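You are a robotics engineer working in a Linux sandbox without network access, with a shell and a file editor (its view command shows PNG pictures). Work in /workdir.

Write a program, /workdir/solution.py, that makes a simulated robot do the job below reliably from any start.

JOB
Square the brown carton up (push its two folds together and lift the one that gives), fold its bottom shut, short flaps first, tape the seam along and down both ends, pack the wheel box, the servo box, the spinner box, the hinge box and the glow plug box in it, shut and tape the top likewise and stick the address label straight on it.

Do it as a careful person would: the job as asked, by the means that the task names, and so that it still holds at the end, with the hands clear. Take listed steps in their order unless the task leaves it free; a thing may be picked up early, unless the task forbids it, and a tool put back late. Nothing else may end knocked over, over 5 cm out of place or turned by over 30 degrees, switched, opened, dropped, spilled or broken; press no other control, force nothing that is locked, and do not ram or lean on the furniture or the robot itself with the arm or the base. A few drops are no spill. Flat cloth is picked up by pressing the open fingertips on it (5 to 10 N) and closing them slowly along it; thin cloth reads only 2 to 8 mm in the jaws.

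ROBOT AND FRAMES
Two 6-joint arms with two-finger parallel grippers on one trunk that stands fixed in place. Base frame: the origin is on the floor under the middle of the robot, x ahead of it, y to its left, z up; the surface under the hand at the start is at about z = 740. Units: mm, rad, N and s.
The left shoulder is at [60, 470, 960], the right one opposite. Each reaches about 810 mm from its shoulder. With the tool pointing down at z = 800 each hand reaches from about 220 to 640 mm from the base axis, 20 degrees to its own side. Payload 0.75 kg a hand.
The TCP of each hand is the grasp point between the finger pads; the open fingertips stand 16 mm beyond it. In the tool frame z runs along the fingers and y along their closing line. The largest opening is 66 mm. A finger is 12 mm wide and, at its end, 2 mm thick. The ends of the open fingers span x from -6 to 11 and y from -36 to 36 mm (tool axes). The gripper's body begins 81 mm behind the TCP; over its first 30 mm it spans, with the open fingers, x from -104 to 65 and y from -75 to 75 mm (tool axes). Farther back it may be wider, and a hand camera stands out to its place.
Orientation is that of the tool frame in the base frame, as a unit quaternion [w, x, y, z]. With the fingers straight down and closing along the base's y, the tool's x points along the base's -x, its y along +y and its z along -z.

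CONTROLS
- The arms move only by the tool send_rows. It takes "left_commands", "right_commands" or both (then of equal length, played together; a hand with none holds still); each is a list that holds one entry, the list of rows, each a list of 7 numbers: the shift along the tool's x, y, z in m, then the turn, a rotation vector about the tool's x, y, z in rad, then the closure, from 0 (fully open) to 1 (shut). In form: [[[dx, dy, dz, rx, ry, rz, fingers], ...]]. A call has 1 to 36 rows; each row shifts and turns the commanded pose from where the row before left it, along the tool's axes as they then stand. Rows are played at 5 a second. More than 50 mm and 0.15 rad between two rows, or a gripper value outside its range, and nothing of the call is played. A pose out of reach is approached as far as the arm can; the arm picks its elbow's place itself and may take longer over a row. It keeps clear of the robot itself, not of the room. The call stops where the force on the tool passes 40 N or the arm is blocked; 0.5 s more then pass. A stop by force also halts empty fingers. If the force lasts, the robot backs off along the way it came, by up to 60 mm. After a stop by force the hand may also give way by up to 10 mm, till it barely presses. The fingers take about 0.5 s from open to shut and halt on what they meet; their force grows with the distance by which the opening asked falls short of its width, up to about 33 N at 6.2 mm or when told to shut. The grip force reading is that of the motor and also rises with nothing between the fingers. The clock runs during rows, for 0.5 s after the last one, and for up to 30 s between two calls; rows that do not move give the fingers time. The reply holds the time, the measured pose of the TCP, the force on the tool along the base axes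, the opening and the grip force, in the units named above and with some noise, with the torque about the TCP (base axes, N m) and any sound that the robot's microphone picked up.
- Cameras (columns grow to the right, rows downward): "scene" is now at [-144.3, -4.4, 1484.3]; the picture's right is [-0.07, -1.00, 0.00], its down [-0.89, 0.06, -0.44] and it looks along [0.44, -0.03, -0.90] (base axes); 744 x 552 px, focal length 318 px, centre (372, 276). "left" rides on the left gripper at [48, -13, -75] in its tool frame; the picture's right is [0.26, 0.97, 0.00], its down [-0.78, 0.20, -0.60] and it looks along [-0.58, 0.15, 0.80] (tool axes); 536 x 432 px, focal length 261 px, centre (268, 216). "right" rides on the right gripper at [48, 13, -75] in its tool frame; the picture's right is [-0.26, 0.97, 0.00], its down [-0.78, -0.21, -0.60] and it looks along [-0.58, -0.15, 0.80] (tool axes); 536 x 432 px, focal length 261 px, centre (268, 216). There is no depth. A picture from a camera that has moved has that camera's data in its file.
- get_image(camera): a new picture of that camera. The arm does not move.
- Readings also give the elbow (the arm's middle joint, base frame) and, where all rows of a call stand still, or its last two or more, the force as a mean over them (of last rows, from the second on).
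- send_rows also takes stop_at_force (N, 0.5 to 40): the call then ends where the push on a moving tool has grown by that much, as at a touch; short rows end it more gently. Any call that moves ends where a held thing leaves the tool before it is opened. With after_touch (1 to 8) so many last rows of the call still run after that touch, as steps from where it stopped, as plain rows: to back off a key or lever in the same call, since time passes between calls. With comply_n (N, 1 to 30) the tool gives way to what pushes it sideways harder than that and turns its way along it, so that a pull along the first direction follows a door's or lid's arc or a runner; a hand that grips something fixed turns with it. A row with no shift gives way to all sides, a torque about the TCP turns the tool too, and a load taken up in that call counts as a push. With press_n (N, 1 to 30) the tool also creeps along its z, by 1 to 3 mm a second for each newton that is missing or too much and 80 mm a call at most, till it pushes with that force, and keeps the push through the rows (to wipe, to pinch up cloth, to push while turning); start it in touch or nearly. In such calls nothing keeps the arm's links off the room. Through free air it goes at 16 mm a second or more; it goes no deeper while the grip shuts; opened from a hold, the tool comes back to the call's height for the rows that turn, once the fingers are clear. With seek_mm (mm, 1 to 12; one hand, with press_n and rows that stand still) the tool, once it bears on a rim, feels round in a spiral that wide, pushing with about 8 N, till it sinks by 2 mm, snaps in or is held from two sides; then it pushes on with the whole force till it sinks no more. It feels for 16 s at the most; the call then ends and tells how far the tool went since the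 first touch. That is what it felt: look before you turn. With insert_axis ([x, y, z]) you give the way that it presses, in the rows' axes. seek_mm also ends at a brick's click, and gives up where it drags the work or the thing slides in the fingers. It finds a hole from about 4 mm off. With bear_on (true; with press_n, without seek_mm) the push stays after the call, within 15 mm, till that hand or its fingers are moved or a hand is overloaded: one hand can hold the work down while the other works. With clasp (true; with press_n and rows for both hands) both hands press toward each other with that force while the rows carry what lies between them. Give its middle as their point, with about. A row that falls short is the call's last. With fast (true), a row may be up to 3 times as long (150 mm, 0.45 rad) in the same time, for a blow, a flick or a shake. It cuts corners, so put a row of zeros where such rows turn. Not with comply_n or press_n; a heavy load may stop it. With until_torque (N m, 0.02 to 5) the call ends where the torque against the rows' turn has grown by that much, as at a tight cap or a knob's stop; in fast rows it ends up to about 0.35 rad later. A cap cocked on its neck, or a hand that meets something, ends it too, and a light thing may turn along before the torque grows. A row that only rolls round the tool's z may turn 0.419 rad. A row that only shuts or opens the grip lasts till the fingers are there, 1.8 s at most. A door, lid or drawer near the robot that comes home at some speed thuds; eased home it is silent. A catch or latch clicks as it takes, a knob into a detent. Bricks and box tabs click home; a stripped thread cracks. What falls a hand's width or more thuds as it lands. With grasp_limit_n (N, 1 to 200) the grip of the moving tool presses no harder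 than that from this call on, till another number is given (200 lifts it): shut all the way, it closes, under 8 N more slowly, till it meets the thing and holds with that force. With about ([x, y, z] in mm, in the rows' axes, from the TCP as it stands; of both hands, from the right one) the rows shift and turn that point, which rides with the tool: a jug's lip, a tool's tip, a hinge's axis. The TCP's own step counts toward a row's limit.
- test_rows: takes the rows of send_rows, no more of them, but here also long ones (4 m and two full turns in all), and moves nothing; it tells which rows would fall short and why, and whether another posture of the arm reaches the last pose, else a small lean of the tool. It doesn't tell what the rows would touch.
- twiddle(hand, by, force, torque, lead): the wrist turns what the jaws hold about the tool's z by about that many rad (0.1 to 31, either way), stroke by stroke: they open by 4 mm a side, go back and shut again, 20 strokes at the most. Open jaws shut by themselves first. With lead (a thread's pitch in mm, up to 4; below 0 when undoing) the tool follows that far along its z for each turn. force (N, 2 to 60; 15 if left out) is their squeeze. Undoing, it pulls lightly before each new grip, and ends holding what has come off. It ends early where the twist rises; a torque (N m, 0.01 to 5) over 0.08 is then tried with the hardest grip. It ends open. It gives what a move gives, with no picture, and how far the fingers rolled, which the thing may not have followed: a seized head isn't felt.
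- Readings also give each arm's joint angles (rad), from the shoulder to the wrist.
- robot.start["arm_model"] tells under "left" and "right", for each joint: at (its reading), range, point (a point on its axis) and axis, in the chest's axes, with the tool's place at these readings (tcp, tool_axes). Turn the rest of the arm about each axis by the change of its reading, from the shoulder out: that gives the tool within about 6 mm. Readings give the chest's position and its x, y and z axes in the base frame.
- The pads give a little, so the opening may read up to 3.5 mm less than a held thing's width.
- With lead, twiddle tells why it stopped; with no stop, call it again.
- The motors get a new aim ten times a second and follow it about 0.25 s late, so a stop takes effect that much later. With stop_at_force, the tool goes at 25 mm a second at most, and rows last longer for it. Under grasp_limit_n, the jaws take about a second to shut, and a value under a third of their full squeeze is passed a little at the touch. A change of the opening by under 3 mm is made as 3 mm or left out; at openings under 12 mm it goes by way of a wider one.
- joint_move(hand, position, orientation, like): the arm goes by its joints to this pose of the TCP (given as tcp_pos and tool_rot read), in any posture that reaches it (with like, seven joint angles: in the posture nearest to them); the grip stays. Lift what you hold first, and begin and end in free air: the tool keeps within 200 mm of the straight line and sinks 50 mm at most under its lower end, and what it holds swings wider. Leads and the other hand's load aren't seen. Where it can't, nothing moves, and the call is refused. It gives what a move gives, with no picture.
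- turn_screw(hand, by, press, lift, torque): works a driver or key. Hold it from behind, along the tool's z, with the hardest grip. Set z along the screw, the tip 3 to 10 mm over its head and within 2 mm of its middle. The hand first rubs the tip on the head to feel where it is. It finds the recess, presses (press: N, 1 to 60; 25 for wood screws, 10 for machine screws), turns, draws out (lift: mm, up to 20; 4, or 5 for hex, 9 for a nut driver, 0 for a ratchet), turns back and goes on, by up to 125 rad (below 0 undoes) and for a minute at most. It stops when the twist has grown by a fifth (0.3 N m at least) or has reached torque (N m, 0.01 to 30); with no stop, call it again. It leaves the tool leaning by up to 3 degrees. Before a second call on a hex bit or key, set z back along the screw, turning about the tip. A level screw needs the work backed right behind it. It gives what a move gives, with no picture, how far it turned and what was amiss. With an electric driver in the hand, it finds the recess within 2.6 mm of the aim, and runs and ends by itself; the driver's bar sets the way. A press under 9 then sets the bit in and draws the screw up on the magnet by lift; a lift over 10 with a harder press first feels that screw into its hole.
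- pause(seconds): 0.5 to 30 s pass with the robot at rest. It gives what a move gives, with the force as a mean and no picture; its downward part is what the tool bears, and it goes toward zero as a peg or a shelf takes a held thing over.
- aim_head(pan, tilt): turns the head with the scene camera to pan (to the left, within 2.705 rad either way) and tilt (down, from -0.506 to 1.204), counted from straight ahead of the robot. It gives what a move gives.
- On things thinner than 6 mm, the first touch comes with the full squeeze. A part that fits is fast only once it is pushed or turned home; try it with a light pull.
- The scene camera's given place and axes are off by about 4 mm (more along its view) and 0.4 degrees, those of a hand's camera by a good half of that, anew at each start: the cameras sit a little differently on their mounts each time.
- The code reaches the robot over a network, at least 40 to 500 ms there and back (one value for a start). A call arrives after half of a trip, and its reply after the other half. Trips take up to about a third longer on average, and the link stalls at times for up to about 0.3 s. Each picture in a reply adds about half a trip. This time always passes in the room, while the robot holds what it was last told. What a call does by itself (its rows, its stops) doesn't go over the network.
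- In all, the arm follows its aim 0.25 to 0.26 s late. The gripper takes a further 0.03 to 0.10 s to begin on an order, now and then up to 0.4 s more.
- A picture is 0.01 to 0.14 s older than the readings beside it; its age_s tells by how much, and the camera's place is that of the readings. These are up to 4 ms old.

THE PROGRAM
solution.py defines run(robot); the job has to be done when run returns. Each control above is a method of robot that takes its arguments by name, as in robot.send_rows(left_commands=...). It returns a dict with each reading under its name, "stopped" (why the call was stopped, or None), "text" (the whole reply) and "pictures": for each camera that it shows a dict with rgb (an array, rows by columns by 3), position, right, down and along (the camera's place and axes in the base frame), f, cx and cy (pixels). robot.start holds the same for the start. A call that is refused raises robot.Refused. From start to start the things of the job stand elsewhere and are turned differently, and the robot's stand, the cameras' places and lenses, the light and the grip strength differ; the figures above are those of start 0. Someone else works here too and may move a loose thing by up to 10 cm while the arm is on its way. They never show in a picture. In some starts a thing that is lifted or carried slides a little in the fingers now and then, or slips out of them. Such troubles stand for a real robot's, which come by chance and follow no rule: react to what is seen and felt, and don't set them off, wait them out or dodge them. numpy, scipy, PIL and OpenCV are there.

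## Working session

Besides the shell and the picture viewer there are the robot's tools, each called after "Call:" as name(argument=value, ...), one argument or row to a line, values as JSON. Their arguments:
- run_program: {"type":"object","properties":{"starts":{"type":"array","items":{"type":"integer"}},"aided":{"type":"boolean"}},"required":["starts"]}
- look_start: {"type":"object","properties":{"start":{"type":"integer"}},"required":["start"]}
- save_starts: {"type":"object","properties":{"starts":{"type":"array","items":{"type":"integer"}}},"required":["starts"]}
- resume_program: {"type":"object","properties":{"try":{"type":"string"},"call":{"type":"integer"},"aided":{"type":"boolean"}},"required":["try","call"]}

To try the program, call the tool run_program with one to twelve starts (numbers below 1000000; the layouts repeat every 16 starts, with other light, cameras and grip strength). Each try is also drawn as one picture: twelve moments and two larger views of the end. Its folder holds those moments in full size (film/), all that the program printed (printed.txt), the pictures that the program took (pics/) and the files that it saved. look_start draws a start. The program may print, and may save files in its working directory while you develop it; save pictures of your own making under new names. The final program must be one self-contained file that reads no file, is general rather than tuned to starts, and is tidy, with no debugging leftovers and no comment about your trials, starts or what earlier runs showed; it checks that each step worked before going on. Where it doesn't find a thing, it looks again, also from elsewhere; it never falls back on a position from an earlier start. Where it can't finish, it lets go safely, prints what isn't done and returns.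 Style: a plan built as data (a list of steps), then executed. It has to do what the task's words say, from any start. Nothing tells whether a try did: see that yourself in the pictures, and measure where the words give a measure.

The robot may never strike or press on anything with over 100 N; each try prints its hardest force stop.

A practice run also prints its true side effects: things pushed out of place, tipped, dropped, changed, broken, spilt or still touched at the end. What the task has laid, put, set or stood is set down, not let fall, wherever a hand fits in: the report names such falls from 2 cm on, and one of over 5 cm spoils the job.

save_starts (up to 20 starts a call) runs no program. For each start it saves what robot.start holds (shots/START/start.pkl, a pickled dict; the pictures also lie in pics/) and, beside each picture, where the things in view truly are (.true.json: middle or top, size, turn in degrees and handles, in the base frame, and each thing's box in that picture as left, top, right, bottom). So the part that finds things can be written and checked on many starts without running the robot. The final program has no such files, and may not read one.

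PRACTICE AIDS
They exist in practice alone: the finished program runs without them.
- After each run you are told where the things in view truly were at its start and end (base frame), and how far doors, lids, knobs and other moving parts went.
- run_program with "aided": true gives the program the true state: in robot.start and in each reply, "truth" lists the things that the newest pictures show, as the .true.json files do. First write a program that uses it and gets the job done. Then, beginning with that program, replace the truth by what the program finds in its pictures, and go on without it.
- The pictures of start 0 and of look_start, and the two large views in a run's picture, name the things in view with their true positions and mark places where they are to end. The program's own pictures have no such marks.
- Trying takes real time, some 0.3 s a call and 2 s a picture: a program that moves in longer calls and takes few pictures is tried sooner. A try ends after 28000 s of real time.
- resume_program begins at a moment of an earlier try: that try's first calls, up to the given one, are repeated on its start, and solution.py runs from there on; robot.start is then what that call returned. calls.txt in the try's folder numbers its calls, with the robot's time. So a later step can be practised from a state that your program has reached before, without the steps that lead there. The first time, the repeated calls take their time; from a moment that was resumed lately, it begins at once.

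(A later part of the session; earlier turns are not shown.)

```bash
cd /workdir && cat src/10_core.py
```

```text
from collections import namedtuple
from copy import copy
from itertools import product

import cv2
import numpy as np
from scipy.optimize import least_squares
from scipy.spatial import cKDTree
from scipy.spatial.transform import Rotation

# Lengths are in mm, angles in rad unless a name or call says degrees. A pose is a 4x4 matrix.

PI = np.pi
X, Y, Z = np.eye(3)
rad, deg = np.radians, np.degrees
norm = np.linalg.norm

BENCH = 740.0


class Trouble(Exception):
    """A step cannot be carried out or has not worked."""


class Mishap(Trouble):
    """The same, with the hands among the things, so that they have to go back the way they came."""


class Slip(Trouble):
    """What a hand held has left its fingers, and may now lie where the hand came from."""


# ---------------------------------------------------------------- geometry

def vec(*values):
    return np.array(values, float)


def unit(v):
    return np.asarray(v, float) / norm(v)


def wrap(angle, period=2 * PI):
    return (angle + period / 2) % period - period / 2


def rot(turn):
    return cv2.Rodrigues(np.asarray(turn, float))[0]


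def rot_x(a):
    c, s = np.cos(a), np.sin(a)
    return np.array([[1, 0, 0], [0, c, -s], [0, s, c]])


def rot_y(a):
    c, s = np.cos(a), np.sin(a)
    return np.array([[c, 0, s], [0, 1, 0], [-s, 0, c]])


def rot_z(a):
    c, s = np.cos(a), np.sin(a)
    return np.array([[c, -s, 0], [s, c, 0], [0, 0, 1]])


def turn_of(matrix):
    return Rotation.from_matrix(matrix[:3, :3]).as_rotvec()


def pose(place=(0, 0, 0), axes=np.eye(3)):
    result = np.eye(4)
    result[:3, :3], result[:3, 3] = axes, place
    return result


def inverse(p):
    return pose(-p[:3, :3].T @ p[:3, 3], p[:3, :3].T)


def apply(p, points):
    return np.asarray(points, float) @ p[:3, :3].T + p[:3, 3]


def shifted(p, by):
    return pose(p[:3, 3] + by, p[:3, :3])


def turned(p, turn, about):
    return pose(about, rot(turn)) @ pose(-np.asarray(about, float)) @ p


def blend(a, b, share):
    return pose(a[:3, 3] + share * (b[:3, 3] - a[:3, 3]), a[:3, :3] @ rot(share * turn_of(inverse(a) @ b)))


def gap(a, b):
    """Distance and angle between two poses."""
    return norm(a[:3, 3] - b[:3, 3]), norm(turn_of(inverse(a) @ b))


def between(keys, parts=4):
    """Rows of numbers in even steps from each key row to the next."""
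    keys = np.array(keys, float)
    return [keys[0]] + [a + (b - a) * (k + 1) / parts for a, b in zip(keys, keys[1:]) for k in range(parts)]


def heading(angle):
    return vec(np.cos(angle), np.sin(angle), 0)


def yaw_of(v):
    return np.arctan2(v[1], v[0])


def tool_axes(along, x=None, y=None):
    """Tool axes with the fingers along a direction, and its x or its y as near as can be to a given one."""
    z = unit(along)
    x = unit(np.cross(y, z)) if x is None else unit(x - z * (x @ z))
    return np.column_stack([x, np.cross(z, x), z])


def tool_at(point, axes, tip=(0, 0, 0)):
    """The tool pose that puts a point of the tool (given in its own frame) at a point in the room."""
    return pose(point - axes @ np.asarray(tip, float), axes)


def spins(angles, axis):
    """Rotation matrices about one base axis, for an array of angles."""
    i, j = (axis + 1) % 3, (axis + 2) % 3
    m = np.zeros(angles.shape + (3, 3))
    m[..., axis, axis], m[..., i, i], m[..., j, j] = 1, np.cos(angles), np.cos(angles)
    m[..., j, i], m[..., i, j] = np.sin(angles), -np.sin(angles)
    return m


def box_distance(frame, half, points):
    """Signed distance of points from a box."""
    beyond = np.abs(apply(inverse(frame), points)) - half
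    return norm(np.maximum(beyond, 0), axis=-1) + np.minimum(beyond.max(-1), 0)


def block(low, high, frame=np.eye(4)):
    """A box as its frame and half sizes, from two opposite corners in some frame."""
    return frame @ pose((vec(*high) + low) / 2), (vec(*high) - low) / 2


# ---------------------------------------------------------------- one arm

STAND = block((-420, -900, 0), (178, 900, 833))
UPPER_ARM, FOREARM, HAND = vec(59.55, 0, 300), 300.0, 199.75
JOINT_LOW = vec(-3.054, -1.815, 0.035, -3.054, -1.832, -3.054)
JOINT_HIGH = vec(3.054, 1.221, 3.106, 3.054, 2.199, 3.054)
FULL_OPENING = 66.0


def hand_balls(width):
    """Balls (x, y, z, radius in the tool frame) that cover a hand."""
    fingers = [(2, side * (width / 2 + out), z, radius) for side in (1, -1)
               for out, z, radius in ((1, 11, 9), (5, -8, 14), (10, -33, 20), (14, -61, 27))]
    rail = [(x, y, -96, 25) for x in (-12, 17) for y in (-57, -19, 19, 57)]
    cameras = [(-82, 0, -112, 40), (-45, 0, -120, 26), (48, 0, -85, 28)]
    return np.array(fingers + rail + cameras + [(0, 0, z, 42) for z in (-135, -170, -200)], float)


class Arm:
    """Kinematics, calibration and friction model of one arm. Joint vectors are as the motors read them."""

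    def __init__(self, side, start):
        self.side = side
        self.sign = 1 if side == 'right' else -1
        self.shoulder = vec(*start['arm_model'][side]['point'][1]) + vec(*start['chest position']).round()
        self.errors = np.zeros(18)  # joint zeros (6), base shift and turn (6), camera shift and turn (6)
        self.take(start)
        self.restart()
        self.closure = 0.0
        self.hold(None)

    def take(self, reply):
        w, x, y, z = reply[self.side + '_tool_rot']
        self.read_pose = pose(reply[self.side + '_tcp_pos'], Rotation.from_quat([x, y, z, w]).as_matrix())
        self.joints = np.delete(reply[self.side + '_joint angles'], 2)
        self.width, self.force = reply[self.side + '_width'], vec(*reply[self.side + '_ft_force'])

    def hold(self, name, grasp=np.eye(4), balls=(), way_back=()):
        """Notes what the hand carries: the tool's pose and covering balls (x, y, z, radius) in the thing's frame,
        and the poses by which it is put back, the last of them after the fingers have opened."""
        self.held, self.grasp, self.load, self.way_back = name, grasp, np.reshape(balls, (-1, 4)), list(way_back)
        self.girth = self.width

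    def restart(self):
        """The commanded pose has become the measured one."""
        self.commanded = self.read_pose.copy()
        self.aim = self.joints.copy()
        self.lean = np.zeros(6)
        self.trim = np.zeros(6)

    def chain(self, q):
        """Elbow, wrist and tool pose of the ideal arm."""
        s = self.sign
        upper = rot_z(s * q[0]) @ rot_y(q[1])
        fore = upper @ rot_y(q[2])
        elbow = self.shoulder + upper @ UPPER_ARM
        wrist = elbow + FOREARM * fore[:, 2]
        axes = fore @ rot_z(s * q[3]) @ rot_y(q[4]) @ rot_z(s * q[5])
        return elbow, wrist, pose(wrist + HAND * axes[:, 2], axes)

    def ideal(self, q):
        return self.chain(q)[2]

    def balls(self, q, width=None):
        """Centres and radii of balls that cover the arm and its load, for an array of joint vectors."""
        q, s = q + self.errors[:6], self.sign
        upper = spins(s * q[..., 0], 2) @ spins(q[..., 1], 1)
        fore = upper @ spins(q[..., 2], 1)
        axes = fore @ spins(s * q[..., 3], 2) @ spins(q[..., 4], 1) @ spins(s * q[..., 5], 2)
        above = self.shoulder + vec(0.5, 0.75, 1)[:, None] * (upper @ UPPER_ARM)[..., None, :]
        links = above[..., -1:, :] + np.linspace(60, FOREARM, 5)[:, None] * fore[..., None, :, 2]
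        load = np.c_[apply(inverse(self.grasp), self.load[:, :3]), self.load[:, 3]]
        hand = np.vstack([hand_balls(self.width if width is None else width), load])
        held = links[..., -1:, :] + (hand[:, :3] + HAND * Z) @ np.swapaxes(axes, -1, -2)
        centres = apply(self.base_error(self.errors), np.concatenate([above, links, held], -2))
        return centres, np.r_[[48] * 3, [40] * 5, hand[:, 3]]

    def base_error(self, errors):
        return shifted(turned(np.eye(4), errors[9:12], self.shoulder), errors[6:9])

    def true(self, q, errors=None):
        errors = self.errors if errors is None else errors
        return self.base_error(errors) @ self.ideal(q + errors[:6])

    @property
    def at(self):
        """Where the tool truly is."""
        return self.true(self.joints) @ inverse(self.ideal(self.joints)) @ self.read_pose

    @property
    def goal(self):
        """Where the tool is meant to be."""
        return self.true(self.aim)

    def outward(self, p):
        """The level direction from the shoulder to a pose."""
        return heading(yaw_of(p[:3, 3] - self.shoulder))

    def postures(self, target):
        """The joint vectors (wrist bent one way or the other) that put the tool at a true pose."""
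        p, s = inverse(self.base_error(self.errors)) @ target, self.sign
        w = p[:3, 3] - HAND * p[:3, 2] - self.shoulder
        upper = norm(UPPER_ARM)
        cosine = (w @ w - upper ** 2 - FOREARM ** 2) / (2 * upper * FOREARM)
        if abs(cosine) > 0.995:
            return []
        bend, kink = np.arccos(cosine), np.arctan2(UPPER_ARM[0], UPPER_ARM[2])
        slope = np.arctan2(np.hypot(w[0], w[1]), w[2])
        lift = slope - np.arctan2(FOREARM * np.sin(bend), upper + FOREARM * np.cos(bend)) - kink
        m = (rot_z(yaw_of(w)) @ rot_y(lift + bend + kink)).T @ p[:3, :3]
        return [vec(s * yaw_of(w), lift, bend + kink, s * np.arctan2(k * m[1, 2], k * m[0, 2]),
                    k * np.arccos(np.clip(m[2, 2], -1, 1)), s * np.arctan2(k * m[2, 1], -k * m[2, 0]))
                - self.errors[:6] for k in (1, -1)]

    @staticmethod
    def slack(q):
        return min((q - JOINT_LOW).min(), (JOINT_HIGH - q).min())

    def follow(self, poses, q=None):
        """The joints along a run of true poses, or None where the arm cannot follow it."""
        q, track = self.aim if q is None else q, []
        for p in poses:
            options = [q + wrap(option - q) for option in self.postures(p)]
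            if not options:
                return None
            q = min(options, key=lambda option: np.abs(option - q).sum())
            if self.slack(q) < 0.02:
                return None
            track.append(q)
        return track

    def ways(self, poses):
        """The joint tracks by which the arm can follow a run of true poses, each with how awkward it is."""
        if not poses or not all(self.postures(p) for p in poses):
            return []
        dense = poses[:1] + [blend(a, b, k / 3) for a, b in zip(poses, poses[1:]) for k in (1, 2, 3)]
        tracks = filter(None, (self.follow(dense, wrap(q)) for q in self.postures(poses[0])))
        return [(self.awkwardness(np.array(track)), np.array(track)) for track in tracks]

    def awkwardness(self, track):
        travel = np.abs(np.diff(track, axis=0, prepend=[self.aim])).sum()
        cramped, straight = 0.25 - self.slack(track), 0.35 - np.abs(track[:, 4]).min()
        stretched = 0.55 - track[:, 2].min()
        return 0.3 * travel + 30 * max(0, cramped) + 30 * max(0, straight) + 15 * max(0, stretched)

    def command_for(self, q):
        """Aims at these joints; returns the joints to command, given that each trails by its friction."""
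        self.lean = np.clip(self.lean + (q - self.aim) / 0.0015, -1, 1)
        self.aim = q
        reach = norm((self.chain(q)[1] - self.shoulder)[:2])
        rising = vec(-3, 2, 0, -3, -2, -4)
        falling = vec(2, 18 + 0.048 * reach, 15, 4, 4.5, 2)
        lag = (rising + falling + self.lean * (rising - falling)) / 2000
        return np.clip(q - lag - self.trim, JOINT_LOW + 0.004, JOINT_HIGH - 0.004)


# ---------------------------------------------------------------- both arms and the head

ROW_TIME, ROWS_PER_CALL = 0.2, 36
MARGIN = 25.0


def closure_for(width):
    return float(np.clip(1 - width / FULL_OPENING, 0, 1))


def choices(**values):
    """All combinations of some named values, each with a handicap that grows the later its values are listed."""
    combinations = product(*(enumerate(listed) for listed in values.values()))
    table = [(sum(rank for rank, _ in combination), dict(zip(values, (value for _, value in combination))))
             for combination in combinations]
    return sorted(table, key=lambda entry: entry[0])


# Something that one hand does, or two in step. make(cell, arm, **option) gives a hand's run of poses; two hands take
# the same of the shared options. On their way the hands keep clear of all that they are not meant to touch.
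Motion = namedtuple('Motion', 'make sides width touched shared options')
# One way for an arm to make a motion: the option taken, its run of poses, its joint track and what it costs.
Way = namedtuple('Way', 'option run track cost')
BOTH = 'left right'


def motion(sides, width, touched=('carton',), shared=choices(), **options):
    return lambda make: Motion(make, sides.split(), width, touched, shared, choices(**options))


def legs(ways, first, last=None):
    """Part of each arm's run."""
    return {arm: way.run[first:last] for arm, way in ways.items()}


class Body:
    """Moves the arms to true poses."""

    def __init__(self, robot):
        self.robot = robot
        self.left, self.right = Arm('left', robot.start), Arm('right', robot.start)
        self.arms = (self.left, self.right)
        self.heard = ''
        self.trail = []  # each arm's joints and closure, row by row, since the hands were last in free air

    def surroundings(self):
        return {'bench': block((-500, -1500, 0), (1300, 1500, BENCH - 20)), 'own stand': STAND,
                'own head': block((-320, -150, 1380), (-60, 150, 1600))}

    def obstacles(self, *touched):
        """Everything known that the hands have to keep clear of, as boxes by name."""
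        return {name: box for name, box in self.surroundings().items() if name not in touched}

    def other(self, arm):
        return self.left if arm is self.right else self.right

    def call(self, control, **arguments):
        try:
            reply = getattr(self.robot, control)(**arguments)
        except self.robot.Refused as refusal:
            raise Trouble(f'{control} was refused: {refusal}')
        self.heard = reply.get('heard') or ''
        if 'left_tcp_pos' in reply:
            for arm in self.arms:
                arm.take(reply)
        return reply

    def wait(self, seconds):
        self.call('pause', seconds=seconds)

    def go_by_joints(self, arm, q):
        target = arm.ideal(q)
        x, y, z, w = Rotation.from_matrix(target[:3, :3]).as_quat().tolist()
        reply = self.call('joint_move', hand=arm.side, position=target[:3, 3].tolist(), orientation=[w, x, y, z],
                          like=np.insert(q, 2, 0).tolist())
        arm.restart()
        self.trail = []
        if reply['stopped']:
            raise Trouble(f"the {arm.side} arm was stopped: {reply['stopped']}")
        arm.commanded = target

    def anchor(self, arm):
        """Makes the commanded pose known again, with the hand in free air."""
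        self.go_by_joints(arm, arm.joints - vec(0, 0.015, 0.005, 0, 0, 0))

    def play(self, tracks, widths=None):
        """Plays joint tracks, one entry a row."""
        count = max(len(track) for track in tracks.values())
        tracks = {arm: list(track) + [track[-1]] * (count - len(track)) for arm, track in tracks.items()}
        poses, closures, strides, before = {}, {}, [], {arm: (arm.aim, arm.closure) for arm in self.arms}
        for arm, track in tracks.items():
            strides.append(np.abs(np.diff(track, axis=0, prepend=[arm.aim])).max(1))
            poses[arm] = [arm.commanded] + [arm.ideal(arm.command_for(q)) for q in track]
            width = (widths or {}).get(arm)
            closures[arm] = ([arm.closure] * count if width is None else
                             [closure_for(w) for w in np.broadcast_to(width, count)])
        trail = [before] + [{**before, **{arm: (tracks[arm][i], closures[arm][i]) for arm in tracks}} for i in range(count)]
        rows = {arm: [] for arm in tracks}
        for i in range(count):
            steps = [gap(p[i], p[i + 1]) for p in poses.values()]
            parts = int(max(*(max(d / 49, a / 0.147) for d, a in steps), np.max(strides, 0)[i] / 0.28)) + 1
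            for arm, p in poses.items():
                for k in range(parts):
                    step = inverse(blend(p[i], p[i + 1], k / parts)) @ blend(p[i], p[i + 1], (k + 1) / parts)
                    rows[arm].append([*(step[:3, 3] / 1000).tolist(), *turn_of(step).tolist(), closures[arm][i]])
        for first in range(0, len(rows[arm]), ROWS_PER_CALL):
            commands = {arm.side + '_commands': [rows[arm][first:first + ROWS_PER_CALL]] for arm in tracks}
            reply = self.call('send_rows', **commands)
            for arm in tracks:
                arm.closure = commands[arm.side + '_commands'][0][-1][6]
            stop = reply['stopped'] or next((key for key in reply if 'out of reach' in key), None)
            if stop:
                for arm in tracks:
                    arm.restart()
                reached = np.argmin([sum(norm(row[arm][0] - arm.joints) for arm in tracks) for row in trail])
                self.trail += trail[:reached + 1]
                if 'left the tool' not in stop:
                    raise Mishap(f'a move was cut short: {stop}')
                (self.left if 'left hand' in stop else self.right).hold(None)
                raise Slip(f'a move was cut short: {stop}')
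        self.trail += trail
        for arm in tracks:
            arm.commanded = poses[arm][-1]

    def retrace(self):
        """Undoes what the hands, fingers and all, have done since they were last in free air."""
        trail = self.trail[::-1]
        for arm in self.arms:
            self.anchor(arm)
        if trail:
            self.play({arm: [row[arm][0] for row in trail] for arm in self.arms},
                      {arm: [FULL_OPENING * (1 - row[arm][1]) for row in trail] for arm in self.arms})
        for arm in self.arms:
            if arm.closure < 1:
                arm.hold(None)

    def withdraw(self):
        """Opens empty hands a little and draws them straight back; then takes both up, as far as there is room."""
        for arm in self.arms:
            self.anchor(arm)
        self.grip({arm: max(arm.width, 20) for arm in self.arms if not arm.held})
        for arm in self.arms:
            for length, height in product([0] if arm.held else (60, 30, 0), (400, 280, 200, 120)):
                back = shifted(arm.goal, -length * arm.goal[:3, 2])
                route = [back, shifted(back, max(0, BENCH + height - back[2, 3]) * Z)]
                track = arm.follow(route)
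                if track and min(self.gaps(arm, np.array(track), None, self.obstacles('carton'), ()).values()) > -12:
                    self.move({arm: route}, speed=100)
                    break

    def move(self, routes, speed=150, widths=None, dwell=0):
        """Follows routes of true poses in straight lines, the arms keeping step.
        The speed, and a hand's width, is one number or one for each pose of the route."""
        routes = {arm: [arm.goal] + (route if isinstance(route, list) else [route]) for arm, route in routes.items()}
        poses, done = {arm: [] for arm in routes}, []
        count = max(len(route) for route in routes.values()) - 1
        for i, pace in enumerate(np.broadcast_to(speed, count)):
            ends = {arm: (route[min(i, len(route) - 1)], route[min(i + 1, len(route) - 1)])
                    for arm, route in routes.items()}
            time = max(max(d / pace, a / 0.65) for d, a in (gap(*leg) for leg in ends.values()))
            shares = np.linspace(0, 1, max(1, int(np.ceil(time / ROW_TIME - 0.05))) + 1)[1:]
            done += list(i + shares)
            for arm, leg in ends.items():
                poses[arm] += [blend(*leg, share) for share in shares]
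        tracks = {arm: arm.follow(poses[arm]) for arm in routes}
        for arm, track in tracks.items():
            if track is None:
                raise Mishap(f'the {arm.side} arm cannot reach {routes[arm][-1][:3, 3].round()}')
        widths = {arm: np.interp(done + done[-1:] * dwell, 1 + np.arange(np.size(w)), np.ravel(w))
                  for arm, w in (widths or {}).items()}
        self.play({arm: track + [track[-1]] * dwell for arm, track in tracks.items()}, widths)

    def grip(self, widths, rows=4):
        self.play({arm: [arm.aim] * rows for arm in widths}, widths)

    def settle(self, *arms, within=1.2, tries=2):
        """Works off what is left between where the hands are and where they are meant to be."""
        for _ in range(tries):
            off = [arm for arm in arms if gap(arm.at, arm.goal)[0] > within]
            if not off:
                return
            for arm in off:
                miss = arm.joints - arm.aim
                moved = np.abs(miss) > 0.0012
                same_way = moved & (np.sign(-miss) == np.sign(arm.lean))
                arm.trim = np.clip(arm.trim + np.where(same_way, miss, 0), -0.06, 0.06)
                arm.lean = np.where(moved, np.sign(-miss), arm.lean)
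            self.play({arm: [arm.aim] * 2 for arm in off})

    def gaps(self, arm, track, width, obstacles, others):
        """How near an arm's track comes to each obstacle, and to the other arm on its track."""
        centres, radii = arm.balls(track, width)
        gaps = {name: (box_distance(*box, centres) - radii).min() for name, box in obstacles.items()}
        if len(others):
            far_centres, far_radii = self.other(arm).balls(np.array(others), width)
            spans = norm(centres[::3, :, None] - far_centres[::3, None], axis=-1) - radii[:, None] - far_radii
            gaps['other arm'] = spans.min()
        return gaps

    def best_way(self, arm, make, options, width, obstacles, others=()):
        """Of the runs that the options give, the one that suits the arm best and leaves it most room."""
        best = None
        for handicap, option in options:
            if best and handicap + 1 > best.cost:
                break
            run = make(self, arm, **option)
            for awkwardness, track in arm.ways(run):
                gaps = vec(*self.gaps(arm, track, width, obstacles, others).values())
                cost = handicap + awkwardness + 0.4 * np.maximum(0, 12 - gaps).sum()
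                if gaps.min() > -12 and (best is None or cost < best.cost):
                    best = Way(option, run, track, cost)
        return best

    def weigh(self, action, **details):
        """The least cost at which a motion can be made, and each arm's way in it."""
        arms, obstacles = [getattr(self, side) for side in action.sides], self.obstacles(*action.touched)
        least, best = np.inf, None
        for handicap, common in action.shared:
            if handicap + 2 > least:
                break
            ways, others = {}, [self.other(arms[0]).aim] if len(arms) == 1 and 'other arm' not in action.touched else ()
            for arm in arms:
                options = [(rank, {**option, **common, **details}) for rank, option in action.options]
                way = self.best_way(arm, action.make, options, action.width, obstacles, others)
                if not way:
                    break
                ways[arm], others = way, way.track
            cost = handicap + sum(way.cost for way in ways.values())
            if len(ways) == len(arms) and cost < least:
                least, best = cost, ways
        return least, best

    def choose(self, action, **details):
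        ways = self.weigh(action, **details)[1]
        if not ways:
            raise Trouble(f'no way is found for the {action.make.__name__.replace("_", " ")}')
        return ways

    def supposing(self, **changes):
        """A copy to plan with, in which some things are otherwise."""
        supposed = copy(self)
        vars(supposed).update(changes)
        return supposed

    def visit(self, targets, widths=None):
        """Swings each hand that can get there to the best of some poses. Returns the arms that went."""
        ways = {arm: self.best_way(arm, lambda *_, target: [target], choices(target=poses), None, self.obstacles())
                for arm, poses in targets.items()}
        ways = {arm: way for arm, way in ways.items() if way}
        if ways:
            self.trail = []
            self.swing(ways, widths)
        return list(ways)

    def pinch(self, name, widths, tolerance):
        """Shuts hands on a thing, of which each is to find a known width between its fingers."""
        self.grip(dict.fromkeys(widths, 0))
        if any(abs(arm.width - width) > tolerance for arm, width in widths.items()):
            raise Mishap(f'the fingers have missed the {name}')

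    def make_sure_of(self, arm):
        """Checks, in free air, that a hand still has what it took."""
        name = arm.held
        if arm.width < arm.girth - 6:
            arm.hold(None)
            raise Trouble(f'the {name} has slipped out of the fingers')

    def put_back(self, arm):
        """Sets down what a hand holds where it was taken from."""
        route, ways = arm.way_back, arm.ways(arm.way_back)
        if not ways:
            raise Trouble(f'no way is found to put the {arm.held} back')
        cost, track = min(ways, key=lambda way: way[0])
        self.trail = []
        self.swing({arm: Way(None, route, track, cost)})
        self.move({arm: route[1:-1]}, speed=np.linspace(160, 90, len(route) - 2), dwell=1)
        self.grip({arm: arm.girth + 18})
        arm.hold(None)
        self.move({arm: route[-1]})

    def detour(self, arm, end, others):
        """A short, smooth curve of joint vectors to the end that keeps clear of everything known."""
        boxes = [*self.obstacles().values(), block((-500, -1500, 0), (1300, 1500, BENCH + 55))]
        far_centres, far_radii = self.other(arm).balls(np.array(others))
        far = cKDTree(far_centres.reshape(-1, 3))

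        def clearance(q):
            centres, radii = arm.balls(q)
            spans, which = far.query(centres, distance_upper_bound=150)
            gaps = [spans - np.take(far_radii, which, mode='wrap')] + [box_distance(*box, centres) for box in boxes]
            return np.stack([(each - radii).min(-1) for each in gaps], -1)

        s = np.linspace(0, 1, 33)[:, None]
        straight = arm.aim + s * (end - arm.aim)
        bumps = np.hstack([3 * s * (1 - s) ** 2, 3 * s ** 2 * (1 - s)])
        first, last = clearance(straight[[0, -1]])
        rise = min(150, 0.5 * norm(arm.balls(end)[0] - arm.balls(arm.aim)[0], axis=1).mean())
        wanted = np.minimum(MARGIN, np.minimum(first + rise * s, last + rise * (1 - s)))

        def judge(bends):
            curves = straight + bumps @ bends
            short = np.maximum(0, wanted - clearance(curves)).max(-1)
            beyond = np.maximum(0, np.maximum(JOINT_LOW + 0.02 - curves, curves - JOINT_HIGH + 0.02))
            length = norm(np.diff(curves, axis=1) * (2, 2, 1.5, 1, 1, 1), axis=2).sum(1)
            return length + 0.04 * short.sum(1) + 0.1 * short.max(1) + 50 * beyond.sum((1, 2)), short.max(1)

        dice = np.random.default_rng(0)
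        best = np.zeros((2, 6))
        for spread in (0.3, 0.7, 1.2):
            if judge(best[None])[1][0] < 6:
                return straight + bumps @ best
            middle, scatter = np.tile(vec(0, -0.3, -0.1, 0, 0, 0), (2, 1)), np.full((2, 6), spread)
            for _ in range(8):
                bends = np.concatenate([[best], middle + scatter * dice.normal(size=(31, 2, 6))])
                elite = bends[np.argsort(judge(bends)[0])[:6]]
                best, middle, scatter = elite[0], elite.mean(0), 0.5 * scatter + 0.5 * elite.std(0)
        if judge(best[None])[1][0] > MARGIN - 6:
            raise Trouble(f'the {arm.side} arm finds no free way to {arm.true(end)[:3, 3].round()}')
        return straight + bumps @ best

    def swing(self, ways, widths=None, speed=240, turning=0.7):
        """Goes through free air to where each arm's way begins. Empty hands open to their widths meanwhile."""
        tracks, widths = {}, {arm: width for arm, width in (widths or {}).items() if not arm.held}
        for arm, way in ways.items():
            other = self.other(arm)
            others = tracks.get(other, [other.aim, ways[other].track[0] if other in ways else other.aim])
            curve = self.detour(arm, way.track[0], others)
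            poses = [arm.ideal(q) for q in curve]
            steps = np.array([gap(a, b) for a, b in zip(poses, poses[1:])]) / (speed, turning)
            times = np.maximum(steps.max(1), np.abs(np.diff(curve, axis=0)).max(1) / (1.7 * turning))
            clock = np.r_[0, np.cumsum(times + 1e-6)]
            ticks = np.linspace(0, clock[-1], int(np.ceil(clock[-1] / ROW_TIME)) + 1)
            tracks[arm] = np.column_stack([np.interp(ticks, clock, joint) for joint in curve.T])
        for arm, track in tracks.items():
            straight = np.flatnonzero(np.abs(track[:, 4]) < 0.25)
            if len(straight) and track[:, 4].min() < 0 < track[:, 4].max():
                # Rows cannot lead a wrist through its straight position, so the robot's joint move does that stretch.
                self.play({arm: track[:straight[0] + 1]}, widths)
                self.go_by_joints(arm, track[straight[-1]])
                tracks[arm] = track[straight[-1]:]
        self.play({arm: track[min(1, len(track) - 1):] for arm, track in tracks.items()}, widths)
        for arm in ways:
            if np.abs(arm.joints - arm.aim).max() > 0.3:
                self.go_by_joints(arm, arm.aim)
```

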